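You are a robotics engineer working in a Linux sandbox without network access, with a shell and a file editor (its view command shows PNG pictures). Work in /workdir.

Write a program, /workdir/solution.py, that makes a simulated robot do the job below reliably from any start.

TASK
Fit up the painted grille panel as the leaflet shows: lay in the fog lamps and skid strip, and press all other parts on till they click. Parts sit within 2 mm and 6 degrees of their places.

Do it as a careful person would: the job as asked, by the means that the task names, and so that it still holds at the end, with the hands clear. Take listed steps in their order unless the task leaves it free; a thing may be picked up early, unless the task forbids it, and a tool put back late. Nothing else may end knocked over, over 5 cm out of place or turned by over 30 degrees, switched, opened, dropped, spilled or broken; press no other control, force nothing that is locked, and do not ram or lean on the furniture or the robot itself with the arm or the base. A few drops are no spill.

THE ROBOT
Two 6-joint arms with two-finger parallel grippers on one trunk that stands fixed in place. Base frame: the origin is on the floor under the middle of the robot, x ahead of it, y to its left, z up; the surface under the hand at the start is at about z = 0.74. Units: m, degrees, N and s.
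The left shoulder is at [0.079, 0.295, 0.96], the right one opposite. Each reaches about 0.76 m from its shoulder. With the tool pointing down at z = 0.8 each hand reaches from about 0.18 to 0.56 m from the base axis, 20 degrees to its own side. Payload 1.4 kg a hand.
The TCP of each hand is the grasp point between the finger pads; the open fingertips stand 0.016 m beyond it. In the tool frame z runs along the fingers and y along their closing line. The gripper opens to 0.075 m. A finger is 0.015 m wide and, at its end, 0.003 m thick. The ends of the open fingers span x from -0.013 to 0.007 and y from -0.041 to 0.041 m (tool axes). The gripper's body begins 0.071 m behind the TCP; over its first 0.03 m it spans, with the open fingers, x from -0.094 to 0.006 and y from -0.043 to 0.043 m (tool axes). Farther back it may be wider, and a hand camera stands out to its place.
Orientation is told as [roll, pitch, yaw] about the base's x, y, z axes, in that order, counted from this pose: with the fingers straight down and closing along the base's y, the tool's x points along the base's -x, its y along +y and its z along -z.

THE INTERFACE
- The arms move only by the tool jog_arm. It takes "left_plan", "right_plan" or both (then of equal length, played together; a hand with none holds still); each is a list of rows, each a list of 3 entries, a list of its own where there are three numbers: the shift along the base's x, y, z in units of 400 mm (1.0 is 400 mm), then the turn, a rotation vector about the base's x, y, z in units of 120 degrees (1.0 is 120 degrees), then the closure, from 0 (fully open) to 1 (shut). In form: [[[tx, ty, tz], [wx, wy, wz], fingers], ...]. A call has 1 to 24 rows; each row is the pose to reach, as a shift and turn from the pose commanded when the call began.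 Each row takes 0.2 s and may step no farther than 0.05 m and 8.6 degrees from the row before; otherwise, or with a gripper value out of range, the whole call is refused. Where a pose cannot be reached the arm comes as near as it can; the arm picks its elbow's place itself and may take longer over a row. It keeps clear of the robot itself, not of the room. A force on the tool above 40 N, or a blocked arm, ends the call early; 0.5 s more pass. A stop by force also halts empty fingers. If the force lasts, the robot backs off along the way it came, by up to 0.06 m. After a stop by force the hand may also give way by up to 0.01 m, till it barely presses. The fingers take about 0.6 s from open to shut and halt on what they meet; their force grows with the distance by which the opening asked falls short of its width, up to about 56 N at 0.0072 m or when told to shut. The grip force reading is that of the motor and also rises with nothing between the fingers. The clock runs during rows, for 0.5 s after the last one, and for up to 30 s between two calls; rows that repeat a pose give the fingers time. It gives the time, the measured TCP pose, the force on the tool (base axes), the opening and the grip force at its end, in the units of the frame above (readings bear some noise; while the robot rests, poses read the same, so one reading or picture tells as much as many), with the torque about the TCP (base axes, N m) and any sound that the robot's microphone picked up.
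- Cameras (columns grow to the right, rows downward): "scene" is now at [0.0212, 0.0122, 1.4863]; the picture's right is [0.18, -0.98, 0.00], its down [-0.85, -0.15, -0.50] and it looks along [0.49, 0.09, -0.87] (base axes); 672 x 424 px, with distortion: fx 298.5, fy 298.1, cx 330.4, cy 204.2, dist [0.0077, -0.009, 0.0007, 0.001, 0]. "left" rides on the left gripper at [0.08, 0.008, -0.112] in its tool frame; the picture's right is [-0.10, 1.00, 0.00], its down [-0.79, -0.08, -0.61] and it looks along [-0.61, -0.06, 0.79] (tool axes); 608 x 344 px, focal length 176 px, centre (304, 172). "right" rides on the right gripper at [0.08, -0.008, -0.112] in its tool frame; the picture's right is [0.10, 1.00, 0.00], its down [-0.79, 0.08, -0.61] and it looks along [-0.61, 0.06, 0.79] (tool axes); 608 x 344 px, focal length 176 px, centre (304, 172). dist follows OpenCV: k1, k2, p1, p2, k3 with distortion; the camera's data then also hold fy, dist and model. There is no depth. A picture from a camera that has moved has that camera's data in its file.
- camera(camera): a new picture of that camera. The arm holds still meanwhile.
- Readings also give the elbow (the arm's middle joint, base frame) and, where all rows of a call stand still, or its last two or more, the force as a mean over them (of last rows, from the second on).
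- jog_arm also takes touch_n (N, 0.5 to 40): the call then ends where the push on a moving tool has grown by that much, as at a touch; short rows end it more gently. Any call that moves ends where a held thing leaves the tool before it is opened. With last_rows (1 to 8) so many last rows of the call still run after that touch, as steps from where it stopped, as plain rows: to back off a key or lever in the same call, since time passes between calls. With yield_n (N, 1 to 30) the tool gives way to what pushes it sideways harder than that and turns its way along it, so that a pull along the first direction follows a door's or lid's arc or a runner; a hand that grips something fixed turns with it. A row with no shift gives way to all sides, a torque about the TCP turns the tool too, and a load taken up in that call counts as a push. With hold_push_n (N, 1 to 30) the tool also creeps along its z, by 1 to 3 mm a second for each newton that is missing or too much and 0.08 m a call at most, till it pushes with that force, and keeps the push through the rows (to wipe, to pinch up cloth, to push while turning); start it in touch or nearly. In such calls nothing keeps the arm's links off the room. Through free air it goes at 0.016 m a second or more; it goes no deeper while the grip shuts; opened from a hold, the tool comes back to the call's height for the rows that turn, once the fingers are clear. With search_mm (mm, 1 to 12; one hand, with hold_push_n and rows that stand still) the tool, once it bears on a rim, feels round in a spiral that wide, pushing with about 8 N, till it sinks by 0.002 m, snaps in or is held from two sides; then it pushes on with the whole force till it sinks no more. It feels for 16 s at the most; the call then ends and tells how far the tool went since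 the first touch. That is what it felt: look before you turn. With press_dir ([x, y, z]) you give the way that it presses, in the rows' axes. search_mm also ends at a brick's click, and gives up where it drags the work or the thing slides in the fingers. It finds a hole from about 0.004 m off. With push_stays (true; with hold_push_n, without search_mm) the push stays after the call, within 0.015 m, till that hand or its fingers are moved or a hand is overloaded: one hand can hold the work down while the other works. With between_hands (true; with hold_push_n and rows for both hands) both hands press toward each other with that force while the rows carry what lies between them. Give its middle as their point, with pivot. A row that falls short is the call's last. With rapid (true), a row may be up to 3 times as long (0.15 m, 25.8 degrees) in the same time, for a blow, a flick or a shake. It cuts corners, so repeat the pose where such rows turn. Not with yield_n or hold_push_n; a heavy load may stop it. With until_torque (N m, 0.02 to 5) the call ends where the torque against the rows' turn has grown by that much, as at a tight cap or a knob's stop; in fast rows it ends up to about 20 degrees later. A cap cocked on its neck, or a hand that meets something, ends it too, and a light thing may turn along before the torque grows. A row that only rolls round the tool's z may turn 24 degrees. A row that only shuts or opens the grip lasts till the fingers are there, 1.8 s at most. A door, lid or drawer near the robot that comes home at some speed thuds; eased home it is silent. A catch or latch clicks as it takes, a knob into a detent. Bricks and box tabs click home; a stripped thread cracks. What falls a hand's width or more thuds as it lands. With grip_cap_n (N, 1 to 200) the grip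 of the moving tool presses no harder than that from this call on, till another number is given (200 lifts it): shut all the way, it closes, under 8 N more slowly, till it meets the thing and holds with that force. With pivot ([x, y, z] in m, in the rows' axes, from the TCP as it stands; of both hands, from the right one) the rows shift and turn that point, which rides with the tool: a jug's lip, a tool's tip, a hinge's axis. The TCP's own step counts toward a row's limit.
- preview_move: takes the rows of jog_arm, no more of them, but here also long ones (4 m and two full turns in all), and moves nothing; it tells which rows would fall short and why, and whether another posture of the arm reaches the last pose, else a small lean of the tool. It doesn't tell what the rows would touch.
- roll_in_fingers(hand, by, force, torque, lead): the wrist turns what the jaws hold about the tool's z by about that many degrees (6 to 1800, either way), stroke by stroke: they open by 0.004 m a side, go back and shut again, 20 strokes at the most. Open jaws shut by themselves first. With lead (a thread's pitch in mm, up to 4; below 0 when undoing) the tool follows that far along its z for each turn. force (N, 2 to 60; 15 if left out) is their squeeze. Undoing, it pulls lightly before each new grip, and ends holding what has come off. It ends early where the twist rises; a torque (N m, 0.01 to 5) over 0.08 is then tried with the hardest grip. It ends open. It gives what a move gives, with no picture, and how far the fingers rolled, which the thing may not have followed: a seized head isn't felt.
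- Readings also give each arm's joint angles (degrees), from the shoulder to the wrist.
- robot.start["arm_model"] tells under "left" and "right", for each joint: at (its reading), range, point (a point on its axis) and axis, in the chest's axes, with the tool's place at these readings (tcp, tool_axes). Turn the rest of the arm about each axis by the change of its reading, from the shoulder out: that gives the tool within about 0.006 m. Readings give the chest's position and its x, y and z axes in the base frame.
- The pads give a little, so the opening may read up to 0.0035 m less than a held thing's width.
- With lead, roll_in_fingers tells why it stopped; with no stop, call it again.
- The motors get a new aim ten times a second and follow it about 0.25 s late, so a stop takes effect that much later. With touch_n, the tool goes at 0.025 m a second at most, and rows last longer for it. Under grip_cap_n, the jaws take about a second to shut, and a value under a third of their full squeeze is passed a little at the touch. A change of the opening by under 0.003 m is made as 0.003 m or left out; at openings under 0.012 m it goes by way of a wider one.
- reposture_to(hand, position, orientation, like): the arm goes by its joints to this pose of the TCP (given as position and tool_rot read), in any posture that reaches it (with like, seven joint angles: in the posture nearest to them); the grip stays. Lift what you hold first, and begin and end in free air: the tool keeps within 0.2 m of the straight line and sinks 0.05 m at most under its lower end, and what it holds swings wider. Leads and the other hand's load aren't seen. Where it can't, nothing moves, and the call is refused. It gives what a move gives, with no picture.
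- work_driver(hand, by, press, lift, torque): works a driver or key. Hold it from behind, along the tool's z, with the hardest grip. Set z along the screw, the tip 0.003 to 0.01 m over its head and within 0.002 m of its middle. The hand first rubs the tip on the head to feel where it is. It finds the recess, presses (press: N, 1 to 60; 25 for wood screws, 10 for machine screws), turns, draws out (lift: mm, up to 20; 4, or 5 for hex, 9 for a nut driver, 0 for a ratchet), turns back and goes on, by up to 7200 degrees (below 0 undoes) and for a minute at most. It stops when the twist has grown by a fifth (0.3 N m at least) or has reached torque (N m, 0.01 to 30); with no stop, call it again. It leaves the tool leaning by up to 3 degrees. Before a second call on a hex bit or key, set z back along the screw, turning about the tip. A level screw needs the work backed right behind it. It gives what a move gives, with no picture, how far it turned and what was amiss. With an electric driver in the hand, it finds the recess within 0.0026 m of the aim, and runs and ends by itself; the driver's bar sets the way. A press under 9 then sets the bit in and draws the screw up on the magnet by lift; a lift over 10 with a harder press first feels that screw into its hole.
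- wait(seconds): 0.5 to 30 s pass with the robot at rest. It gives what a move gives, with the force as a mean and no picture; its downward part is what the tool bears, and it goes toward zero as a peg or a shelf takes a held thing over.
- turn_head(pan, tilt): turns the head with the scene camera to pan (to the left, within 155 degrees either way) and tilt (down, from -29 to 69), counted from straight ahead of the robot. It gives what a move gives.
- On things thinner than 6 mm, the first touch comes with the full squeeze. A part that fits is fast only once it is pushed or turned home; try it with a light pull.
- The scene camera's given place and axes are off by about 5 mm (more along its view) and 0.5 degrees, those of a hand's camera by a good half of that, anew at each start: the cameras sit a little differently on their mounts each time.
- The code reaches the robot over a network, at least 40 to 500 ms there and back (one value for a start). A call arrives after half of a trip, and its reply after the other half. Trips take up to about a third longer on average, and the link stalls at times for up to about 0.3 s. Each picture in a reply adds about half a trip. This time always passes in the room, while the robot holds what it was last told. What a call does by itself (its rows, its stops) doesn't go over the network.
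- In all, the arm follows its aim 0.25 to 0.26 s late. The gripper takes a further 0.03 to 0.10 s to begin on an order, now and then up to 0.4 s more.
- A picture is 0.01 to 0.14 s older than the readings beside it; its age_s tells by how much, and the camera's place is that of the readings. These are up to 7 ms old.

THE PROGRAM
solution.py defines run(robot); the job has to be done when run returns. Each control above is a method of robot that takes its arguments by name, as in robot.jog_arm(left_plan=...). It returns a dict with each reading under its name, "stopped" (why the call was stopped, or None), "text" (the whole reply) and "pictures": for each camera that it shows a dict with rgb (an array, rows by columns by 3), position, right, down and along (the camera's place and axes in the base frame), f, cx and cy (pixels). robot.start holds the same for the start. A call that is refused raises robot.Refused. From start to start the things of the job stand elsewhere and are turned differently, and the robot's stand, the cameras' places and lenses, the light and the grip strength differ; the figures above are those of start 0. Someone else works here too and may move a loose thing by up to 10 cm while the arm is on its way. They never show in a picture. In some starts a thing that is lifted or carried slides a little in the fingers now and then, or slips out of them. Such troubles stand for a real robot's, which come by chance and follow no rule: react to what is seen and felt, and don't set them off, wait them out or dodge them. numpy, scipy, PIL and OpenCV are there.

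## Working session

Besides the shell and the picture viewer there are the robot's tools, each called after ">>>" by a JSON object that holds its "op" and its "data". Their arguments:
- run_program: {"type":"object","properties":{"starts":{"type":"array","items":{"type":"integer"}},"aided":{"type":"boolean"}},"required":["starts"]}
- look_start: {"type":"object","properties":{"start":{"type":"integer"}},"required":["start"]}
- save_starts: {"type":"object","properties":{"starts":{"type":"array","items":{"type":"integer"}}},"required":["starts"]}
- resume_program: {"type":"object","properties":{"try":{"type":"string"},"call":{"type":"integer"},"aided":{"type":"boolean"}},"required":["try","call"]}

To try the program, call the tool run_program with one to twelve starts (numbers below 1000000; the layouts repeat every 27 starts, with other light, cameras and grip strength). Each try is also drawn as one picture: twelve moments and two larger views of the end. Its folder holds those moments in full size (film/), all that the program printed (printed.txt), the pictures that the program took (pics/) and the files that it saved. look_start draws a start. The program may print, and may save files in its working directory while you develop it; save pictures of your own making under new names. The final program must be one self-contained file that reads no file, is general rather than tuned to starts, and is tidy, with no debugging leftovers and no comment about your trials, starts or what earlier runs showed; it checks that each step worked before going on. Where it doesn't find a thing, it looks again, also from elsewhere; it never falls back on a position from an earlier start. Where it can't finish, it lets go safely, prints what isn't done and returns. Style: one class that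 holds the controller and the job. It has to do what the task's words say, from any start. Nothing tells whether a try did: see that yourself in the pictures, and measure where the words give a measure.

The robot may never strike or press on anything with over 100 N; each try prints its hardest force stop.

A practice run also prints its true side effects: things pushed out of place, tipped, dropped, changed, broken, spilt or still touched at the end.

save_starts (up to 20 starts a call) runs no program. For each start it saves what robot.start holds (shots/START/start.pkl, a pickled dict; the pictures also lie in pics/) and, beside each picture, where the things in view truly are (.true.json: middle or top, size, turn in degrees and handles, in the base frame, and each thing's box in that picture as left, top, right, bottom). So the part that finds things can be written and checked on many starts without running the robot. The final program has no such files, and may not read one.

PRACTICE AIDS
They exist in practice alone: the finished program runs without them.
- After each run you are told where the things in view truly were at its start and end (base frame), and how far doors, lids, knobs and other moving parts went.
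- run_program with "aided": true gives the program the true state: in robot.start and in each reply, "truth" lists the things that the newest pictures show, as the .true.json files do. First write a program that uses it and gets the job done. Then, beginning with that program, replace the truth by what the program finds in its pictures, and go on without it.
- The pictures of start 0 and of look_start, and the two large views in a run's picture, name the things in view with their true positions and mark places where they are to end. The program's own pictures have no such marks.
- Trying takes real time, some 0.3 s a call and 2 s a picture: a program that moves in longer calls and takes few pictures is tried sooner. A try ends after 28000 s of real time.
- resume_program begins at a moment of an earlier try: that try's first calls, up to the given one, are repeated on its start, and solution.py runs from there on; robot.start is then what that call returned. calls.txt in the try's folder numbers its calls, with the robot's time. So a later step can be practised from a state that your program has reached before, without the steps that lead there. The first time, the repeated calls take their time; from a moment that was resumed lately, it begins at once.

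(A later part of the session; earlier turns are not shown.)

```bash
cd /workdir && cat src/e_finding.py; grep -n "falls\|tilts" src/*.py | cut -c1-200
```

```text
# Finding things. A picture is laid out on the map, and shapes are matched against what differs from the table.

SMALLEST_PATCH = 80 * MM**2 / MAP_CELL**2
UNSEEN_EVIDENCE = np.float32(-0.05)


def patches_of(mask):
    """The cells of each connected patch that is large enough to matter."""
    _, labels, sizes, _ = cv2.connectedComponentsWithStats(np.uint8(mask))
    return [np.argwhere(labels == label) for label in range(1, len(sizes)) if sizes[label, 4] > SMALLEST_PATCH]


def mask_of(cells):
    mask = np.zeros(MAP_SIZE, bool)
    mask[tuple(cells.T)] = True
    return mask


def hull_of(patches):
    hull = np.zeros(MAP_SIZE, np.uint8)
    cv2.fillConvexPoly(hull, cv2.convexHull(np.int32(np.vstack(patches)[:, ::-1])), 1)
    return hull > 0


def lay_out(picture, bodies):
    """How much each cell of the map speaks for each colour (1) or for bare table (-1), where the table is in sight.

    bodies: what is known to hide the table, the panel first.
    """
    points = apply(inverse(picture.pose), MAP_POINTS)
    pixels = project(picture, points)
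    flat = (np.indices(picture.rgb.shape[1::-1]).T[::2, ::2] - picture.middle) / picture.focal
    rays = unit(np.dstack([flat, np.ones(flat.shape[:2])]))
    hidden = np.isfinite(cast(moved(inverse(picture.pose), bodies), rays.reshape(-1, 3))[0]).reshape(rays.shape[:2])
    steep = norm(points) < 1.8 * (picture.pose[2, 3] - TABLE_Z)
    seen = steep & in_frame(picture, pixels) & ~grown(sample(np.float32(hidden), pixels / 2) > 0.3, 3 * MM)
    view = sample(picture.rgb, pixels)
    light = view.mean(-1)
    warmth = (view[..., 0] - view[..., 2]) / (view[..., 0] + view[..., 2] + 20)
    wood = ~grown(~seen | (warmth < 0.2) | (light < 60), 7 * MM)
    stretches, panel = patches_of(wood), np.column_stack(map_cells(apply(bodies[0][1], PANEL.corners)))
    table = hull_of([panel] + [cells for cells in stretches if len(cells) > 0.06 * max(map(len, stretches))])
    scanned, seen = seen, seen & table
    if wood.any():
        light, warmth = light / np.median(light[wood]), warmth / np.median(warmth[wood])
    present = np.clip(np.maximum((0.55 - warmth) / 0.2, (0.62 - 0.25 * warmth - light) / 0.12), -1, 1)
    blue, dark, pale = np.clip([-4 * warmth - 0.4, (0.7 - light) / 0.3, (light - 0.7) / 0.3], 0, 1)
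    fits = [np.full(MAP_SIZE, 0.3), 1.5 * dark - 0.5 - 0.5 * blue, 1.3 * np.maximum(blue, 0.7 * pale) - 0.3,
            1 - 0.8 * dark - blue, 2 * pale - 1 - blue, 0.9 - blue]
    evidence = np.float32([np.where(present > 0, present * fit, present) for fit in fits])
    evidence[BLACK] = np.maximum(evidence[BLACK], np.clip((0.56 - light) / 0.2, -1, 0.4) - blue)
    evidence[CHROME] = np.maximum(evidence[CHROME], cv2.dilate(evidence[CHROME], np.ones((3, 3))) - 0.6)
    return SimpleNamespace(evidence=np.where(seen, evidence, UNSEEN_EVIDENCE), seen=seen, scanned=scanned, table=table,
                           present=~grown(~grown(seen & (present > 0), 2 * MM), 2 * MM), light=light,
                           picture=picture, eye=picture.pose[:3, 3])


def score_of(match):
    return match.score


def match_shape(view, evidence, cells, kind, tilt, yaw):
    """The best place among some cells for a part that lies in this way, with how well it explains them."""
    pose = lying(kind, *MAP_POINTS[tuple((cells.min(0) + cells.max(0)) // 2)][:2], yaw, tilt)
    solids, fallen = [apply(pose, solid) - view.eye for solid in kind.shape.solids], tilt in kind.falls
    colours = np.where(fallen & (kind.shape.colours == WOOD), BLUE, kind.shape.colours)
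    shadows = [(view.eye[:2] + s[:, :2] * (TABLE_Z - view.eye[2]) / s[:, 2:] - MAP_CORNER) / MAP_CELL for s in solids]
    corner = np.floor(np.vstack(shadows).min(0)).astype(int)
    template = np.full(np.int32(np.vstack(shadows).max(0) - corner + 2), 255, np.uint8)
    for index in np.argsort([-norm(solid.mean(0)) for solid in solids]):
        corners = shadows[index] - corner - 0.5 * unit(shadows[index] - shadows[index].mean(0))
        cv2.fillConvexPoly(template, cv2.convexHull(np.int32(16 * corners[:, ::-1])), int(colours[index]), shift=4)
    extent = np.ptp(cells, axis=0)
    play = np.minimum(np.maximum(extent, template.shape - extent) // 2, 80) + 8
    window = np.ix_(*(np.arange(corner[k] - play[k], corner[k] + play[k] + template.shape[k]) % MAP_SIZE[k] for k in (0, 1)))
    scores = sum(cv2.matchTemplate(evidence[colour][window], np.float32(template == colour), cv2.TM_CCORR) for colour in set(colours))
    offset = np.unravel_index(scores.argmax(), scores.shape) - play
    covered = (np.argwhere(template < 255) + corner + offset) % MAP_SIZE
    seen = view.seen[tuple(covered.T)]
    return SimpleNamespace(kind=kind, tilt=tilt, yaw=yaw, fallen=fallen, pose=shift(*offset * MAP_CELL) @ pose, covered=covered,
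                           score=scores.max() * (0.9 * seen.mean() if fallen else 1),
                           quality=scores.max() / ((seen & (template[template < 255] != WOOD)).sum() + 10))


def outline_shown(picture, match):
    """How well a picture bears out the outline of a match."""
    fit = trace(picture, new_belief([2 * MM, 2 * MM, MM, 0, 0, 6 * DEG]),
                lambda states: inverse(picture.pose) @ nudged(match.pose, middle(match), states), [(match.kind.shape, shift())], [])
    return fit.share * fit.length


def match_patch(view, cells, kinds):
    """For each kind of part, its best match with a patch of cells or some of it; the best of these comes first."""
    evidence = np.where(view.seen & ~grown(mask_of(cells), 4 * MM), np.float32(-1), view.evidence)
    evidence[WOOD] = np.maximum(evidence[WOOD], 0)
    angles = np.arange(0, 180, 0.5) * DEG
    across = np.column_stack([-np.sin(angles), np.cos(angles)]) @ cells.T
    direction = angles[np.argmax([np.square(np.convolve(np.bincount(np.int32(4 * (row - row.min()))), np.ones(12))).sum()
                                  for row in across])]
    matches = []
    for kind in [kind for kind in kinds if kind.width * max(kind.width, kind.length) < 6 * len(cells) * MAP_CELL**2]:
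        ways = []
        for tilt in [*kind.tilts, *kind.falls]:
            yaws = np.arange(0, 360, 20) if tilt else np.arange(0, 180, 15) if 0 < kind.length < 0.1 else [0]
            rough = max((match_shape(view, evidence, cells, kind, tilt, direction + yaw * DEG) for yaw in yaws), key=score_of)
            yaws = rough.yaw + np.arange(-4, 5) * 0.8 * MM / kind.shape.radius
            ways.append(max((match_shape(view, evidence, cells, kind, tilt, yaw) for yaw in yaws), key=score_of))
        usual = [way for way in ways if way.quality > 0.5 and not way.fallen] or ways[:1]
        usual = max(usual, key=lambda way: len(usual) > 1 and outline_shown(view.picture, way))
        matches.append(max([usual, *ways[len(kind.tilts):]], key=score_of))
    return sorted(matches, key=score_of, reverse=True)


def set_aside_bulky(view):
    """The cells that bulky things take up. They count as unseen from here on; what only borders on them doesn't."""
    bulky = np.zeros(MAP_SIZE, bool)
    for cells in patches_of(view.present):
        area, sides = len(cells) * MAP_CELL**2, np.multiply(cv2.minAreaRect(np.int32(cells))[1], MAP_CELL)
        if area > min(max(0.006, 0.6 * sides.prod(), 0.045 * sides.max()), 0.03):
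            core = ~grown(~mask_of(cells), 0.03)
            body = mask_of(cells) & grown(core, 0.043 if core.any() else np.inf)
            # A smaller patch may be just the label of a carton that has the colour of the table.
            bulky |= cv2.dilate(np.uint8(body), np.ones((15, 75) if area < 0.02 else (1, 1))) > 0
            view.seen &= ~body
    view.present &= ~bulky
    view.evidence[:, ~view.seen] = UNSEEN_EVIDENCE
    return bulky


def find_things(view, kinds):
    """The sightings on the table, each a list of what it may be."""
    sightings, solid = [], ~grown(view.evidence[WOOD] <= 0, 2.5 * MM)
    bridged = view.present | grown(view.present, 0.025) & ~view.seen
    patches = [cells[view.present[tuple(cells.T)]] for cells in patches_of(bridged)]
    while patches:
        cells = patches.pop()
        likely = len(cells) > SMALLEST_PATCH and solid[tuple(cells.T)].any() and reach_to(MAP_POINTS[tuple(cells.T)]).min() < LONGEST_REACH
        matches = match_patch(view, cells, kinds) if likely else []
        if matches and matches[0].quality > 0.3:
            best = matches[0]
            taken = grown(hull_of([best.covered]), 4 * MM)
            rest = mask_of(cells) & ~taken
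            if len(cells) - rest.sum() > 0.8 * SMALLEST_PATCH:
                round_it = grown(taken, 3 * MM) & ~taken
                whole = view.seen[taken | grown(mask_of(cells), 4 * MM) & grown(taken, 0.025)].mean() > 0.985
                merit = best.quality - view.evidence[:, round_it][1:].max(0).mean()
                for match in matches:
                    match.whole, match.eye, match.worth = whole, view.eye, merit - 0.35 + 3 * (match.score / best.score - 1)
                sightings.append(matches)
                patches += patches_of(rest)
    return sightings


def identify(sightings, kinds):
    """The parts that the sightings most likely are, given that each entry of kinds is there once."""
    worths = [[max([0] + [match.worth for match in matches if match.kind is kind]) for kind in kinds] for matches in sightings]
    pairs = zip(*linear_sum_assignment(np.reshape(worths, (len(sightings), len(kinds))), maximize=True))
    return [match for row, column in pairs for match in sightings[row]
            if match.kind is kinds[column] and match.worth == worths[row][column]]


def without(things, unwanted):
    return [thing for thing in things if not any(thing is other for other in unwanted)]


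def others_than(sightings, parts):
    return [matches for matches in sightings if len(without(matches, parts)) == len(matches)]


def of_kind(parts, kind):
    return [part for part in parts if part.kind is kind]


def bodies_of(parts):
    return [(part.kind.shape, part.pose) for part in parts]


def middle(part):
    return apply(part.pose, part.kind.shape.centre)


def nearest(parts, other):
    return min(parts, key=lambda part: norm(middle(part) - middle(other)))


def overlap(part, other):
    """Whether two sightings are of the same thing."""
    first, second = (apply(p.pose, p.kind.shape.centre + np.outer(np.linspace(-0.3, 0.3, 15), [p.kind.length, 0, 0]))
                     for p in (part, other))
    return norm(first[:, None, :2] - second[:, :2]).min() < 0.008 + 0.3 * (part.kind.width + other.kind.width)


def merge_sightings(known, found, view):
    """What is known after a new view. Of two sightings of a thing, the fuller or else the closer one counts."""
    def rank(match):
        return match.whole, match.eye[2] < 1.3 if match.whole else match.score

    def gone(match):
        on_it, round_it = (map_cells(apply(match.pose, scale * match.kind.shape.points)) for scale in (1, 1.3))
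        return view.seen[round_it].all() and view.present[on_it].mean() < 0.4 and not any(overlap(new[0], match) for new in found)

    better = [new for new in found if not any(overlap(new[0], old[0]) and rank(old[0]) > rank(new[0]) for old in known)]
    return better + [old for old in known if not gone(old[0]) and not any(overlap(new[0], old[0]) for new in better)]


def find_block(view):
    """The wooden block, which shows only by its four holes, as a list of bodies."""
    grain = cv2.blur(np.abs(view.light - cv2.blur(view.light, (21, 21))), (21, 21))
    spots = cv2.morphologyEx(view.light, cv2.MORPH_BLACKHAT, np.ones((9, 9))) - 4 * grain
    spots = cv2.dilate(spots * view.seen, np.ones((3, 3)))
    matches = []
    for yaw in np.arange(0, 90, 3) * DEG:
        holes = np.zeros((49, 49), np.uint8)
        holes[tuple(np.int32(24.5 + 32 * MM / MAP_CELL * turn("z", yaw + np.arange(45, 360, 90) * DEG)[:, :2, 0].T))] = 1
        _, score, _, (column, row) = cv2.minMaxLoc(cv2.erode(spots, holes))
        matches.append((score, yaw, row, column))
    score, yaw, row, column = max(matches)
    top = MAP_POINTS[row, column] + (view.eye - MAP_POINTS[row, column]) * BLOCK.height / (view.eye[2] - TABLE_Z)
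    return [(BLOCK.shape, lying(BLOCK, *top[:2], yaw, 0.0))] if score > 0.02 else []
src/b_shapes.py:97:def make_kind(name, shape, seats, width, sunk, stub, length=0, clicks=True, spots=(0,), tilts=(0,), falls=(), lean=0):
src/b_shapes.py:102:    tilts: the ways it lies on the table, turned about x; falls: the same once it has been knocked over;
src/b_shapes.py:108:                           tilts=np.multiply(tilts, DEG), falls=np.multiply(falls, DEG),
src/b_shapes.py:123:     (prism(oblong(68, 12, corner=3), 16, 19), WHITE)]), [(-188, 72, -8), (188, 72, -8)], 16, 8, 8, 72, falls=(78,))
src/b_shapes.py:125:                   falls=(77,))
src/b_shapes.py:130:    [(0, -44, -11)], 22, 11, 11, 26, tilts=(90, 73.5), falls=(0, 158))
src/b_shapes.py:140:    [(x, -82, -10.5) for x in RIVET_PLACES], 16, 19, 19.5, tilts=(75,), falls=(180,))
src/d_plan.py:309:        tilts = [part.tilt, *np.maximum(kind.tilts[:fallen], part.tilt - 80 * DEG)]
src/d_plan.py:310:        places = np.vstack([[part.pose], *(free_places(room, kind, tilt) for tilt in tilts)])
src/e_finding.py:67:    solids, fallen = [apply(pose, solid) - view.eye for solid in kind.shape.solids], tilt in kind.falls
src/e_finding.py:105:        for tilt in [*kind.tilts, *kind.falls]:
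src/e_finding.py:112:        matches.append(max([usual, *ways[len(kind.tilts):]], key=score_of))
```

```bash
cd /workdir && sed -n 92,144p src/b_shapes.py; cat dev/fallen.py; cat dev/hooks.py | head -120
```

```text
    """A painted cap on a stub. Its wall mirrors what is round it."""
    return make_shape([(prism(circle(stub), 0, sunk), BLACK), (round_solid((head - 1, height - 1.8), (head - 4, height)), BLUE)],
                      [(prism(circle(head - 1.1), sunk, height - 1.8), WOOD)])


def make_kind(name, shape, seats, width, sunk, stub, length=0, clicks=True, spots=(0,), tilts=(0,), falls=(), lean=0):
    """A kind of part. Its origin is the middle of its underside, and x runs along it.

    seats: the places of its origin on the panel; width: across the jaws; sunk: how much of it the fingers must
    leave free; stub: how far it goes in; length: none for round parts; spots: where along x it may be pressed;
    tilts: the ways it lies on the table, turned about x; falls: the same once it has been knocked over;
    lean: how far it may lean about x as it goes in.
    """
    return SimpleNamespace(name=name, shape=shape, seats=[shift(*np.multiply(seat, MM)) for seat in seats],
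                           width=width * MM, sunk=sunk * MM, stub=stub * MM, length=length * MM,
                           clicks=clicks, spots=np.multiply(spots, MM), height=shape.corners[:, 2].max(),
                           tilts=np.multiply(tilts, DEG), falls=np.multiply(falls, DEG),
                           leans=turn("x", np.arange(-lean, lean + 1, 4) * DEG),
                           turns=turn("z", np.arange(0, 360, 180 if length else 15) * DEG))


RIVET_PLACES = (-120, -40, 40, 120)
SLATS = [make_kind(name + " chrome slat", make_slat(162 + 26 * k), [(0, 28 * k - 6, -2)], 12, 4, 7, 162 + 26 * k,
                   spots=range(-60, 61, 15), lean=28)
         for k, name in enumerate(["shortest", "short", "long", "longest"])]
FOG_LAMP = make_kind("fog lamp", make_shape(
    [(prism(circle(48), 0, 27), BLACK)], [(prism(circle(42), 27, 27.5), CHROME), (round_solid((31, 28), (24, 36)), WHITE)]),
    [(-186, 6, -16), (186, 6, -16)], 48, 16, 16, clicks=False)
LAMP_RING = make_kind("lamp ring", make_ring(), [(-186, 6, 0), (186, 6, 0)], 57, 3, 12)
RUNNING_LAMP = make_kind("running lamp", make_shape(
    [(prism(oblong(61, 9), 0, 8), BLACK), (prism(oblong(72, 16, corner=4), 7.5, 16), BLACK),
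     (prism(oblong(68, 12, corner=3), 16, 19), WHITE)]), [(-188, 72, -8), (188, 72, -8)], 16, 8, 8, 72, falls=(78,))
SENSOR = make_kind("parking sensor", make_plug(16.4, 12, 21.6, 21), [(-124, -30, -12), (124, -30, -12)], 22, 12, 12,
                   falls=(77,))
TOWING_COVER = make_kind("towing eye cover", make_plug(21.4, 8, 30.6, 17), [(60, -44, -8)], 31, 8, 8)
FRONT_CAMERA = make_kind("front camera", make_shape(
    [(prism(oblong(19.6, 15.4), 0, 11), BLACK), (prism(oblong(26, 22, corner=2), 11, 21.2), GREY)],
    [(round_solid((13, 21), (13, 24), (4, 27)), CHROME)]),
    [(0, -44, -11)], 22, 11, 11, 26, tilts=(90, 73.5), falls=(0, 158))
RADAR_COVER = make_kind("radar cover", make_shape(
    [(prism(oblong(35.4, 15.4), 0, 8), BLACK), (prism(oblong(45.6, 23.4, corner=3), 8.3, 15), BLACK),
     (np.vstack([prism(oblong(44, 22, corner=3), 15, 15.3), prism(oblong(40, 18), 15, 17)]), CHROME)]),
    [(-60, -44, -8)], 24, 8, 8, 46)
SKID_STRIP = make_kind("skid strip", make_shape(
    [(prism(oblong(300, 24), 0, 12), GREY)] + [opening(circle(7.5, x), 12) for x in RIVET_PLACES]),
    [(0, -82, -3)], 24, 3, 3, 300, clicks=False)
RIVET = make_kind("push rivet", make_shape(
    [(round_solid((4.6, 0), (6.3, 1), (6.3, 20)), BLACK), (round_solid((15.7, 19.3), (15.7, 25.3), (12.5, 27), (7, 28)), BLACK)]),
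    [(x, -82, -10.5) for x in RIVET_PLACES], 16, 19, 19.5, tilts=(75,), falls=(180,))
LEAFLET = [*SLATS[::-1], FOG_LAMP, LAMP_RING, RUNNING_LAMP, SENSOR, TOWING_COVER, FRONT_CAMERA, RADAR_COVER,
           SKID_STRIP, RIVET]
BLOCK = make_kind("block", make_shape([opening(circle(7.5, x, y), 22) for x in (-22, 22) for y in (-22, 22)],
                                      [(prism(oblong(90, 90), 0, 22), WOOD)]), [], 90, 0, 0, 90)
__name__='x'; exec(open('/workdir/dev/notice.py').read())
usual={'front camera':(90,73,74),'push rivet':(75,0)}
for a in sys.argv[1:]:
    r,*ns=a.split(':'); R=Rec(r); N=[e['n'] for e in R.R if e['what']=='notice']; cnt=0; t0=time.time()
    if ns: lo,hi=map(int,ns[0].split('-')); N=[n for n in N if lo<=n<=hi]
    for n in N:
        e,p,view,kinds=replay(R,n); bulky=set_aside_bulky(view); found=find_things(view,[k for k in LEAFLET if any(k is x for x in kinds)])
        T=[t for t in R.pics[n]['truth'] if t['name'] in KINDS]; cnt+=len(found)
        F=[t for t in T if t['centre'][2]<.7585 and min(abs(t['tilt']-u) for u in usual.get(t['name'],(0,)))>25]
        for m in found:
            near=[t for t in T if norm(middle(m[0])[:2]-t['centre'][:2])<.02]
            if m[0].fallen or any(t in F for t in near):
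                print(r[4:],n,R.pics[n]['cam'],brief(m[:2]),'yaw %d'%(m[0].yaw/DEG%360),'q%.2f'%m[0].quality,'| T',[(SHORT[t['name']],t['tilt'],t['yaw']%360) for t in near],flush=True)
        for t in F:
            if view.seen[map_cells(np.array(t['centre']))] and not any(norm(middle(m[0])[:2]-t['centre'][:2])<.02 for m in found): print(r[4:],n,'MISS',SHORT[t['name']])
    print(r,len(N),'views',cnt,'sightings %.0fs'%(time.time()-t0),flush=True)


# ---- dev hooks ----
import pickle as _pk, time as _time, re as _re, traceback as _tb
np.set_printoptions(precision=1,suppress=True,linewidth=220)
_LOG=open('log.txt','w'); _REC=[]; _S=SimpleNamespace(n=0,clock=0,pic=None,fits=[],truth={},calls=0,t0=_time.time())
U=np.array([MM,MM,MM,DEG,DEG,DEG]); KINDS={k.name:k for k in LEAFLET}
def log(*a): print('%4d %6.1f'%(_S.calls,_S.clock),*a,file=_LOG,flush=True)
def rpy(T): return Rotation.from_matrix((T@FINGERS_DOWN)[:3,:3]).as_euler('xyz',degrees=True).round().astype(int)
def _things(r):
    t=r.get('truth') or []
    return t['things'] if isinstance(t,dict) else t
class Tap:
    def __init__(s,r):
        s.r=r; s.start=r.start; _S.truth=_things(r.start)
        if len(r.start['pictures'])<3: s.start=dict(r.wait(seconds=1),pictures={c:r.camera(camera=c)['pictures'][c] for c in ('left','right')})
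    def __getattr__(s,name):
        f=getattr(s.r,name)
        if name=='Refused': return f
        def g(**kw):
            if _time.time()-_S.t0>CAP: raise TimeoutError('cap')
            r=f(**kw); _S.calls+=1; _S.clock=r.get('clock',_S.clock); _S.last=r
            if name=='camera':
                _S.n+=1; _S.truth=_things(r); d=r['pictures'][kw['camera']]
                cv2.imwrite('i%03d.jpg'%_S.n,np.asarray(d['rgb'])[...,::-1],[cv2.IMWRITE_JPEG_QUALITY,97,cv2.IMWRITE_JPEG_SAMPLING_FACTOR,cv2.IMWRITE_JPEG_SAMPLING_FACTOR_444])
                _REC.append(dict(what='pic',n=_S.n,cam=kw['camera'],data={k:v for k,v in d.items() if k!='rgb'},truth=_S.truth,call=_S.calls))
            else:
                extra=[l for l in r['text'].split('\n') if l.strip() and 'joints allow' not in l and not _re.match(r'(left_|right_|chest|head|clock|truth|stops so far)',l)]
                opts={k:v for k,v in kw.items() if 'plan' not in k and k!='press_dir'}; h='left' if 'left_plan' in kw else 'right'
                if extra or r.get('stopped'): log('   ',name,opts,'F',r.get(h+'_wrist_force'),'w',r.get(h+'_gripper_width'),r.get('stopped') or '',' | '.join(extra)[:400])
            return r
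        return g
_trace=trace
def _name(shape):
    return next((k.name for k in LEAFLET+[BLOCK] if k.shape is shape),'panel' if shape is PANEL else 'palm' if shape is PALM else 'f1' if shape is FINGERS[1] else 'f-1' if shape is FINGERS[-1] else '?')
def trace(picture,belief,place,bodies,others):
    f=_trace(picture,belief,place,bodies,others)
    _REC.append(dict(what='fit',n=_S.n,name=_name(bodies[0][0]),T0=place(belief.mean),T=place(f.mean),bodies=[(_name(s),p) for s,p in bodies],others=[(_name(s),p) for s,p in others],share=f.share,length=f.length,surprise=f.surprise))
    log('      #%d fit %s share %.2f len %d surprise %.1f'%(_S.n,_REC[-1]['name'],f.share,f.length,f.surprise))
    return f
def dump(): _pk.dump(_REC,open('rec.pkl','wb'))
def truth_parts(T):
    return [SimpleNamespace(kind=KINDS[t['name']],tilt=KINDS[t['name']].tilts[0],fitted=False,pose=lying(KINDS[t['name']],*t['centre'][:2],t['yaw']*DEG,KINDS[t['name']].tilts[0])) for t in T if t['name'] in KINDS]
def true_part(j,kind,c):
    L=[t for t in _S.truth if t['name']==kind.name]
    return min(L,key=lambda t:norm(t['centre']-c)) if L else None
def true_of(j,part,pose):
    c=apply(pose,part.kind.shape.centre); t=true_part(j,part.kind,c)
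    if t is None or norm(t['centre']-c)>.15: return ''
    return 'true-ref %s yaw %d tilt %d'%((t['centre']-c)*1e3,t['yaw'],t['tilt'])
SHORT={k.name:n for k,n in zip(LEAFLET,['s4','s3','s2','s1','fog','ring','run','sens','tow','cam','radar','strip','rivet'])}
def brief(parts): return ' '.join('%s%s(%.2f,%.2f)%s%.1f'%(SHORT[p.kind.name],'/%d'%round(p.tilt/DEG) if p.tilt!=p.kind.tilts[0] else '',*middle(p)[:2],'w' if p.whole else 'p',p.worth) for p in parts)
def ang(T): return 'L%.0f/%.0f'%(np.arccos(min(-T[2,2],1))/DEG,np.arcsin(T[2,1])/DEG)
def wrap(j,name,before=None,after=None):
    f=getattr(j,name)
    def g(*a,**k):
        if before: before(*a,**k)
        r=f(*a,**k)
        if after: after(r,*a,**k)
        return r
    setattr(j,name,g)
_print=print
def print(*a,**k):
    if 'file' in k: _print(*a,**k)
    else: log('PRINT',*a)
def instrument(j):
    S=_S; S.plan=None
    def state(): return dict(panel=j.panel,parts=[(p.kind.name,p.pose,f,p.tilt) for f,L in ((True,j.fitted),(False,j.loose)) for p in L])
    def sv(r):
        cnt={SHORT[k.name]:len(of_kind(j.loose+j.fitted,k))-len(k.seats) for k in LEAFLET}
        log('SURVEY #%d'%S.n,{k:v for k,v in cnt.items() if v},'extra',len(j.sightings)-len(j.loose),'block',len(j.blocks)); log('  parts',brief(j.loose))
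        log('  truth',' '.join('%s(%.3f,%.3f,%.3f)t%d'%(SHORT.get(t['name']),*t['centre'],t['tilt']) for t in S.truth))
    wrap(j,'survey',after=sv)
    def nt(v,pic,hiding=()):
        log('  notice #%d'%S.n,brief([p for p in j.loose if p.eye is v.eye]),'| extra',brief([m[0] for m in others_than(j.sightings,j.loose) if m[0].eye is v.eye]))
        _REC.append(dict(what='notice',n=S.n,pose=pic.pose,hiding=[(_name(s),p) for s,p in hiding],**state()))
    wrap(j,'notice',after=nt)
    def pl(p,*a,**k):
        S.plan=p; log('PLAN',SHORT[p.part.kind.name],p.arm.name,'cost %.0f'%p.cost,'at',p.part.pose[:2,3]*1e3,rpy(p.part.pose@p.approach),'->',rpy(p.end@p.grip),'w%.0f'%(p.width/MM),'seat' if p.seat is not None else 'STOP %s'%(p.end[:2,3]*1e3),'#%d'%S.n,true_of(j,p.part,p.part.pose))
    wrap(j,'single_out',after=pl)
    wrap(j,'sight',after=lambda r,arm,p:arm.held or log('  sight #%d'%S.n,to_vector(shift(*-PAD)@inverse(j.tool(arm))@p.pose@S.plan.approach@shift(*PAD))/U,true_of(j,p,p.pose)))
    wrap(j,'pick',after=lambda r,p:log(' picked #%d gap %.1f'%(S.n,p.arm.gap/MM),'grip',to_vector(shift(*-PAD)@j.in_hand(p.arm)@p.grip@shift(*PAD))/U,true_of(j,p.part,p.arm.taken_from)))
    wrap(j,'check_grip',after=lambda r,arm,*a:log('  #%d at'%S.n,to_vector(inverse(S.plan.end)@j.part_pose(arm))/U,'Fz %.0f'%arm.force[2],true_of(j,arm.held,S.plan.end)))
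    _steer=j.steer
    def stw(arm,w,sp):
        q0=arm.joints.copy(); c0=backward(inverse(SHOULDER[arm.name])@arm.command); r=_steer(arm,w,sp)
        _REC.append(dict(what='steer',arm=arm.name,call=S.calls,n=S.n,q0=q0,c0=c0,w=np.float32(w),c=backward(inverse(SHOULDER[arm.name])@arm.command),q=arm.joints.copy(),F=arm.force,held=bool(arm.held),by=[f.name for f in _tb.extract_stack()[-5:-1]])); return r
    j.steer=stw
    _jog=j.jog; S.F=[]
    def jg(arm,*a): _jog(arm,*a); S.F.append(round(float(norm(arm.force))))
    j.jog=jg
    wrap(j,'press',before=lambda arm:S.F.clear(),after=lambda r,arm:log('  press',SHORT[j.fitted[-1].kind.name],arm.name,ang(j.tool(arm)),S.F,'NOCLICK' if j.click_due() else 'ok'))
    wrap(j,'insert',after=lambda r,p:(log(' inserted',SHORT[p.part.kind.name]),dump()))
    wrap(j,'touch_down',after=lambda r,arm,t:setattr(S,'tz',(lowest(j.tool(arm),fingertips(arm.gap))-TABLE_Z)/MM))
    wrap(j,'feel_table',after=lambda r,arm,t:log('  felt %.1f'%S.tz,r))
    wrap(j,'take_back',after=lambda r,p:log('TAKEBACK gap %.1f'%(p.arm.gap/MM)))
    wrap(j,'look_for',before=lambda k:log('LOOKROUND',k.name))
def run(robot):
    j=GrilleFitter(Tap(robot)); instrument(j)
    try: body(j)
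    except TimeoutError: log('CAP')
    except Exception: log(_tb.format_exc()); _print(_tb.format_exc()[-500:])
    log('END fitted %d clicks %d fails %d real %.0f cpu %.0f'%(len(j.fitted),j.clicks,len(j.failures),_time.time()-_S.t0,_time.process_time())); dump()
```

```bash
cd /workdir && cat src/d_plan.py
```

```text
# Planning. The room is a map of heights; a plan is one carry, with one hand and one grip.

MAP_CELL, MAP_CORNER, MAP_SIZE = 1.5 * MM, np.array([0.0, -0.9]), (700, 1200)
MAP_POINTS = np.dstack([*(np.indices(MAP_SIZE).T * MAP_CELL + MAP_CORNER).T, np.full(MAP_SIZE, TABLE_Z)])
PLATFORM = make_shape([], [(prism(oblong(344, 896), 800, 875), BLACK)])
PLATFORM_LOW, PLATFORM_HIGH = np.array([-1, -0.44, 0.8]), np.array([0.166, 0.44, 0.875])
FINGER_LENGTH = FINGER_SECTIONS[0][0] * MM
PAD = np.array([0.5, 0, 13]) * MM
PADS_DOWN = FINGERS_DOWN @ shift(*-PAD)
WIDEST, LONGEST_REACH = 0.075, 0.76
HEADROOM = 4 * MM  # that the gripper's body keeps over everything but the bare table
STOPOVER_COST = 25


def finger_points(gap):
    """Points on the outside of both fingers, in the tool's frame."""
    sections = np.array(FINGER_SECTIONS)[::-1]
    levels = [16.9, 12, 5, -3, -11, -20, -32, -46, -66]
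    back, front, inner, outer = (np.interp(levels, sections[:, 0], column) for column in sections.T[1:])
    around = [(front, inner), (front, outer), ((front + back) / 2, 0.8 * outer), (back, inner + 2.5)]
    half = min(gap, WIDEST) / 2 / MM
    return np.vstack([np.column_stack([x, side * (y + half), levels]) for side in (1, -1) for x, y in around]) * MM


def fingertips(gap):
    return finger_points(gap)[::9]


def hand_points():
    """Points on the gripper's body, the wrist and the hand camera, in the tool's frame."""
    profile = [(6, -101), (6, -71), (-25, -71), (-55, -71), (-84, -44), (-100, -56), (-110, -72), (-104, -101)]
    body = [(x, y, z) for x, z in profile for y in np.linspace(-43, 43, 5)]
    wrist = prism(circle(70, -44)[::3], -135, -175)
    camera = prism([(x, y) for x in (-13, 0, 13) for y in (-16, 0, 16)], -22, 0)
    return np.vstack([body, wrist, apply(shift(80, 0, -112) @ turn("y", -38 * DEG), camera)]) * MM


HAND_POINTS = hand_points()
SIGHT_LINE = np.linspace([0.08, 0, -0.112], PAD, 13)[:-1]


def whole_hand(gap):
    return np.vstack([finger_points(gap), HAND_POINTS])


def backed_off(tool, height):
    """A tool pose raised in the plane of its fingers, so that slanting ones pass what lies beside them."""
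    up = [0, 0, 1] - tool[2, 1] * tool[:3, 1]
    return shift(*up * height / up[2]) @ tool


def platform_gap(points):
    return np.maximum(points - PLATFORM_HIGH, PLATFORM_LOW - points).max(-1).min(-1)


def map_cells(points):
    cells = np.clip((points[..., :2] - MAP_CORNER) / MAP_CELL + 0.5, 0, np.subtract(MAP_SIZE, 1)).astype(np.int32)
    return cells[..., 0], cells[..., 1]


def grown(mask, radius):
    return cv2.distanceTransform(np.uint8(~mask), cv2.DIST_L2, 3) * MAP_CELL <= radius


def make_room(bodies, ground, table, failures):
    """The heights of some bodies (fine), the same with the table and a margin (coarse), and the poses that failed."""
    heights = ground.copy()
    solids = [apply(pose, solid) for shape, pose in bodies for solid in shape.solids]
    for solid in sorted(solids, key=lambda corners: corners[:, 2].max()):
        cv2.fillConvexPoly(heights, cv2.convexHull(np.column_stack(map_cells(solid)[::-1])), solid[:, 2].max())
    coarse = np.maximum(cv2.dilate(heights, np.ones((17, 17), np.uint8)), TABLE_Z - HEADROOM)
    return SimpleNamespace(fine=heights, coarse=coarse, table=table, failures=failures, random=np.random.default_rng(len(failures)))


def clearance(heights, points):
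    return (points[..., 2] - heights[map_cells(points)]).min(-1)


def lowest(pose, points):
    return apply(pose, points)[..., 2].min(-1)


def heading(vectors):
    return np.arctan2(vectors[..., 1], vectors[..., 0])


def reach_to(points):
    return np.min([norm(points[..., :2] - shoulder[:2, 3]) for shoulder in SHOULDER.values()], 0)


def lying(kind, x, y, yaw, tilt):
    """Pose of a part on the table, with its middle over x and y."""
    rest = turn("x", tilt) @ shift(z=-kind.height / 2)
    return shift(x, y, TABLE_Z - lowest(rest, kind.shape.corners)) @ turn("z", yaw) @ rest


def pose_costs(arm, room, tools, widths):
    """How awkward it is to bring the tool down into each of these poses; infinite where it cannot be done."""
    costs, widths = np.full(len(tools), np.inf), np.broadcast_to(widths, len(tools))
    chosen = np.flatnonzero(tools[:, 2, 2] < -0.45)
    for rise in (0.04, -0.012, 0):
        joints = joints_for(arm, shift(z=rise) @ tools[chosen])
        slack = np.minimum(joints - JOINT_LOW, JOINT_HIGH - joints) / DEG
        chosen, joints, slack = (values[slack.min(1) > 3] for values in (chosen, joints, slack))
    tools, read = tools[chosen], SHOULDER[arm.name] @ forward(joints)
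    lean = np.arccos(np.minimum(-tools[:, 2, 2], 1)) / DEG
    cost = (lean / 15) ** 2 + np.maximum(lean - 38, 0) + 120 * np.abs(tools[:, 2, 1])
    cost += (np.maximum(60 - joints[:, 2] / DEG, 0) / 7) ** 2 + 0.5 * np.maximum(10 - slack.min(1), 0)
    headroom = clearance(room.coarse, apply(tools, HAND_POINTS)) / MM
    cost += np.where(headroom < HEADROOM / MM, np.inf, np.maximum(15 - headroom, 0))
    cost += 12 * (clearance(room.fine, apply(tools, SIGHT_LINE)) < 3 * MM)
    for width in np.unique(widths[chosen]):
        same = widths[chosen] == width
        points = np.vstack([whole_hand(width + 8 * MM), SIGHT_LINE])
        gap = np.minimum(platform_gap(apply(tools[same], points)) + 3 * MM, platform_gap(apply(read[same], points))) / MM
        cost[same] += np.where(gap < 2, np.inf, 1.5 * np.maximum(30 - gap, 0))
        for spare, penalty in ((-2, 90), (2, 150), (7, 30), (13, 10), (22, 3)):
            points = apply(tools[same], finger_points(width + spare * MM))
            cost[same] += penalty * (clearance(room.fine, points) < 0.5 * MM)
        cost[same] += np.where(lowest(tools[same], fingertips(width)) < TABLE_Z + 0.5 * MM, np.inf, 0)
    for name, failed in room.failures:
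        alike = np.exp(-(norm((tools - failed)[:, :3, 0]) / 0.4) ** 2) * (norm((tools - failed)[:, :2, 3]) < 0.025)
        cost += 30 * (name == arm.name) * alike
    costs[chosen] = cost
    return costs


def best_pose(arms, costs, tools):
    """The hand and the pose of least cost, from a row of costs for each arm."""
    hand, index = np.unravel_index(np.argmin(costs), np.shape(costs))
    if np.isinf(costs[hand][index]):
        raise RuntimeError("neither hand can get there")
    return arms[hand], tools[index]


def plan_view(arms, room, spots, weights):
    """The hand and its pose whose camera shows the most of some spots on the table, from near and steeply above."""
    count, uniform = 1500, room.random.uniform
    tools = turn("z", uniform(-3, 3, count)) @ turn("y", uniform(-0.6, 0.3, count)) @ turn("x", uniform(-0.8, 0.8, count) ** 3)
    tools = tools @ FINGERS_DOWN
    rays = unit(np.column_stack([uniform(-0.7, 0.7, count), uniform(-0.8, -0.3, count), np.ones(count)]))
    ahead = (tools @ arms[0].mount @ shift(*rays.T * uniform(0.15, 0.3, count)))[:, :3, 3]
    tools = shift(*(room.random.choice(spots, count, p=weights / weights.sum()) - ahead).T) @ tools
    tools = tools[clearance(np.maximum(room.coarse, PANEL_Z), apply(tools, finger_points(WIDEST))) > 0.02]
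    costs = np.array([pose_costs(arm, room, tools, arm.gap) + 30 * arm.parked for arm in arms])
    for hand, index in np.argwhere(np.isfinite(costs)):
        camera = tools[index] @ arms[hand].mount
        across, down, depth = apply(inverse(camera), spots).T
        lines = camera[:3, 3] - spots
        between = spots[:, None] + lines[:, None] * np.linspace(0.15, 0.9, 12)[:, None] ** 2
        shown = (np.abs(across) < 1.4 * depth) & (down > -0.9 * depth) & (down < -0.2 * depth)
        shown &= (clearance(room.fine, between) > 0) & (platform_gap(between) > 0.01)
        worth = np.clip(3 * unit(lines)[:, 2] - 1.7, 0, 1) * np.sqrt(0.17 / np.maximum(depth, 0.17))
        costs[hand, index] -= 300 * np.average(shown * worth, weights=weights)
    return best_pose(arms, costs, tools)


def plan_press(arms, room, part, opening):
    """The hand and its pose whose fingertips bear best on a part in its seat."""
    kind = part.kind
    hands = (turn("z", np.arange(0, 360, 15) * DEG)[:, None] @ turn("y", np.arange(-48, 13, 3) * DEG)).reshape(-1, 4, 4)
    hands = hands @ FINGERS_DOWN
    hands = hands @ shift(np.clip(hands[:, 2, 0] / 0.1, -1, 1) * 5 * MM, 0, -FINGER_LENGTH)
    tools = (part.pose @ shift(kind.spots, 0, kind.height)[:, None] @ hands).reshape(-1, 4, 4)
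    costs = []
    for arm in arms:
        softness = np.square(yielding(joints_for(arm, tools))[:, 2]) @ STIFFNESS / MM
        costs.append(pose_costs(arm, room, shift(z=5 * MM) @ tools, opening) + 3 * arm.parked
                     + 8 * np.maximum(softness - 5, 0) + np.repeat(np.abs(kind.spots) / 0.018, len(hands)) ** 3)
    return best_pose(arms, costs, tools)


def flat_grips(kind, tilt):
    """Tool poses in the part's frame, with the width between the jaws and a cost for each."""
    grips = []
    for across, width, cost in ((shift(), kind.width, 0), (turn("z", 90 * DEG), kind.length, 25 * (kind.length > 0.06)),
                                (turn("x", 90 * DEG), kind.height, 15), (turn("x", -90 * DEG), kind.height, 15)):
        for from_end in (0.025, 0.055, 0.085) if kind in SLATS else (kind.length / 2,):
            along = min(from_end - kind.length / 2, 0)
            for pitch in np.arange(-180, 180, 4) * DEG if 0 < width < WIDEST else ():
                hand = across @ turn("y", pitch) @ PADS_DOWN
                level = kind.sunk + 2.5 * MM - lowest(hand, fingertips(0))
                if across[2, 2] < 0.5:
                    level = kind.height / 2
                elif tilt or abs(pitch) > 45 * DEG:
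                    level = kind.sunk + min(5 * MM if tilt < np.pi else MM, 0.35 * (kind.height - kind.sunk))
                if tilt or hand[2, 2] < -0.45 and across[2, 2] > 0.5:
                    grips.append((shift(along, 0, level) @ hand, width, cost + (along / 0.03) ** 2))
    return [np.array(column) for column in zip(*grips)]


def leaning_hands(room, part, count):
    """Tool poses about the pads that mostly lean away from a shoulder, toward a part."""
    uniform = room.random.uniform
    bearings = room.random.choice([heading((part.pose - shoulder)[:, 3]) for shoulder in SHOULDER.values()], count)
    leans = uniform(max(4.7 * (reach_to(middle(part)) - part.kind.length / 2 - 0.58), -0.5), 1.05, count)
    rolls = uniform(-2.1, 2.1, count)
    return turn("z", bearings + uniform(-1.2, 1.2, count) ** 3) @ turn("y", -leans) @ turn("z", rolls) @ PADS_DOWN


def skew_grips(arms, room, part):
    """Grips that take a part by its edges. They only serve to fetch it from where no flat grip reaches."""
    kind, uniform, count = part.kind, room.random.uniform, 50000
    hands = leaning_hands(room, part, count)
    facing, slant = heading(hands[..., 1]) - 90 * DEG, np.arcsin(np.abs(hands[:, 2, 1]))
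    twist = ((facing - heading(part.pose[:, 0]) + 45 * DEG) % (90 * DEG) - 45 * DEG) * bool(kind.length or part.tilt)
    sides = turn("z", facing - twist)
    if kind.length > 0.1:
        hands, twist = turn("z", -twist) @ hands, 0
    x, y, z = apply(inverse(sides) @ part.pose, kind.shape.corners[ConvexHull(kind.shape.corners).vertices]).T
    walls = [y < y.min(0) + 1.6 * MM, y > y.max(0) - 1.6 * MM]
    foot, top = np.where(walls, z, 1).min(1).max(0), np.where(walls, z, 0).max(1).min(0)
    breadth = np.ptp(y, axis=0)
    widths = (breadth / np.cos(slant) + np.ptp(x, axis=0) * np.abs(twist) / 2).round(3)
    # The upper fingertip has to get below the top edge while the lower one stays above the table.
    tips = lowest(hands, fingertips(0))
    highest = top - breadth / 2 * np.tan(slant) - tips - 4 * MM
    level = np.maximum(np.minimum(highest - 3 * MM, (foot + top) / 2), TABLE_Z + 0.5 * MM - tips + (widths / 2 + 3 * MM) * np.sin(slant))
    level += np.maximum(highest - level, 0) * uniform(0, 1, count)
    leeway = np.maximum(np.ptp(x, axis=0) / 2 - 0.01, 0) * bool(kind.length)
    along = uniform(-1, 1, count) * (leeway + 0.01)
    tools = sides @ shift(np.average(x, 0, walls[0]) + along, y.min(0) + breadth / 2, level) @ inverse(sides) @ hands
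    extra = 40 + (twist * max(kind.length, 0.03) / (2.5 * MM)) ** 2 + (along / 0.03) ** 2
    extra += (np.maximum(np.abs(along) - leeway, 0) / (1.3 * MM)) ** 2
    extra += np.where(widths > WIDEST - 8 * MM, np.inf, 2 * np.maximum((level - highest) / MM + 3.5, 0) ** 2)
    chosen = np.flatnonzero(extra < 400)
    costs = extra[chosen] + np.min([pose_costs(arm, room, tools[chosen], widths[chosen]) for arm in arms], 0)
    return [column[chosen[np.argsort(costs)[:10]]] for column in (inverse(part.pose) @ tools, widths, extra)]


def grip_costs(arms, room, grips, widths, poses, slant):
    """For each row of like poses of a part, each arm and each grip: the least cost, and the pose that has it.

    slant: how far the closing line of each grip may be from level, as a sine.
    """
    tools = poses[:, :, None] @ grips
    usable = np.abs(tools[..., 2, 1]) < slant
    costs = np.full((len(arms), *usable.shape), np.inf)
    costs[:, usable] = [pose_costs(arm, room, tools[usable], np.broadcast_to(widths, usable.shape)[usable]) for arm in arms]
    costs = costs.swapaxes(0, 1)
    return costs.min(2), poses[np.arange(len(poses))[:, None, None], costs.argmin(2)]


def trouble_to_grip(arms, room, part, poses):
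    """How awkward the best flat grip on a part is, for each of some poses of it."""
    costs = grip_costs(arms, room, *flat_grips(part.kind, part.tilt)[:2], poses[:, None] @ part.kind.turns, 0.05)[0]
    return np.minimum(costs.min((1, 2)), 200) + 1000 * np.maximum(reach_to(poses[:, :3, 3]) - 0.62, 0)


def plan_shove(arms, room, part):
    """A hand and the poses of its shut fingers that slide a small part to where it is easier to grip, if there are any.

    A ring is hooked from inside.
    """
    kind, uniform, count = part.kind, room.random.uniform, 40000
    aims, corners = turn("z", np.arange(120) * 3 * DEG)[:, :3, 0], apply(part.pose, kind.shape.corners)
    ways = aims * np.resize([0.018, 0.04, 0.07], (120, 1))
    swept = apply(part.pose, kind.shape.points) + np.multiply.outer(np.linspace(0.2, 1, 5), ways)[:, :, None]
    trouble = trouble_to_grip(arms, room, part, shift(*np.vstack([ways, np.zeros(3)]).T) @ part.pose)
    gains = trouble[-1] - trouble[:-1] - 3000 * ((room.fine > 0) | ~room.table)[map_cells(swept)].mean((0, 2))
    if gains.max() <= 10:
        return None
    picks = room.random.choice(np.flatnonzero(gains > 10), count)
    backs = np.full(len(aims), -0.023) if kind is LAMP_RING else ((middle(part) - corners) @ aims.T).max(0)
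    gaps, levels = uniform(0.011, 0.022, count), uniform(TABLE_Z + 6 * MM, corners[:, 2].max() - 3 * MM, count)
    places = middle(part) - aims[picks] * (backs[picks] + gaps)[:, None]
    starts = shift(*places.T[:2], levels) @ leaning_hands(room, part, count)
    touches = shift(*aims[picks].T * (gaps - 5 * MM)) @ starts
    routes = np.stack([starts, touches, shift(*ways[picks].T) @ touches], 1)
    # The fingers push best with their flat front, and low down.
    extra = 8 * norm(starts[:, :3, 0] - aims[picks]) + (2 * (levels - TABLE_Z) + gaps) / MM - gains[picks]
    costs = extra + np.array([sum(pose_costs(arm, room, routes[:, k], 0.0) for k in (0, 2)) / 5 for arm in arms])
    around = make_room(bodies_of([part]), room.fine, room.table, []).fine
    for index in np.argsort(costs.min(0))[:np.isfinite(costs.min(0)).sum()]:
        fingers = apply(routes[index], finger_points(3 * MM))
        if min(clearance(around, fingers[0]), *clearance(room.fine, fingers)) > 0:
            return arms[costs[:, index].argmin()], routes[index]
    return None


def free_places(room, kind, tilt):
    """Some poses in which a part can be put down in between."""
    random = room.random
    poses = lying(kind, random.uniform(0.23, 0.62, 4000), random.normal(0, 0.28, 4000), random.uniform(0, 7, 4000), tilt)
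    free = room.table & ~grown(room.fine > 0, 0.025)
    return poses[free[map_cells(apply(poses, kind.shape.points[::5]))].all(1)][:80]


def plan_carry(arms, room, part, seat, stopover=None):
    """The first carry of the easiest way to bring a part to a seat.

    stopover: whether the part is put down on the way; if this is left out, it is where that helps.
    A part that has been knocked over is first put down so that it comes to rest the right way up.
    """
    kind, fallen = part.kind, bool(part.fallen and part.tilt)
    leans = shift(z=-lowest(kind.leans, kind.shape.corners)) @ kind.leans
    lift = shift(z=(5 if part.tilt else 3) * MM)
    grips, widths, extra = flat_grips(kind, part.tilt)
    seating, seated = grip_costs(arms, room, grips, widths, lift @ seat @ (kind.turns[:, None] @ leans).reshape(1, -1, 4, 4), 1)
    seating += 250 * np.maximum(0.3 - (seated @ grips)[..., 2, :3] @ unit(SIGHT_LINE[0] - PAD), 0)  # the panel seen edge-on
    costs, poses = grip_costs(arms, room, grips, widths, part.pose @ kind.turns[None], 0.05)
    totals, ends = costs + extra + seating, inverse(lift) @ seated
    if fallen or stopover or stopover is None and totals.min() > min(STOPOVER_COST + (seating + extra).min() + costs.min(), 80):
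        flat = len(grips)
        if (costs + extra).min() > 50:
            grips, widths, extra = map(np.concatenate, zip((grips, widths, extra), skew_grips(arms, room, part)))
        tilts = [part.tilt, *np.maximum(kind.tilts[:fallen], part.tilt - 80 * DEG)]
        places = np.vstack([[part.pose], *(free_places(room, kind, tilt) for tilt in tilts)])
        costs, poses = grip_costs(arms, room, grips, widths, places[:, None] @ kind.turns, 0.05 + (np.arange(len(grips)) >= flat))
        detour = STOPOVER_COST + 15 * (norm((places - seat)[:, :2, 3]) + norm((places - part.pose)[:, :2, 3]))
        detour += 100 * fallen * np.isclose(places[:, 2, 2], part.pose[2, 2])
        # What it costs to end a carry at the seat (row 0) or at a place, with all that is still to do from there.
        onward, ends = np.full(costs.shape, np.inf), poses.copy()
        onward[:1, :, :flat], ends[:1, :, :flat] = seating, inverse(lift) @ seated
        for _ in range(2):
            onward[1:] = (costs + (detour + (costs + extra + onward.min(0)).min((1, 2)))[:, None, None])[1:]
        totals = costs[0] + extra + onward
        totals[0] += 500 if fallen or stopover else 0
    goal, hand, grip = np.unravel_index(totals.argmin(), totals.shape)
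    return SimpleNamespace(cost=totals.min(), reach=costs[0].min(), arm=arms[hand], part=part, grip=grips[grip],
                           width=widths[grip], approach=inverse(part.pose) @ poses[0, hand, grip] @ grips[grip],
                           end=ends[goal, hand, grip], seat=None if goal else seat)
```

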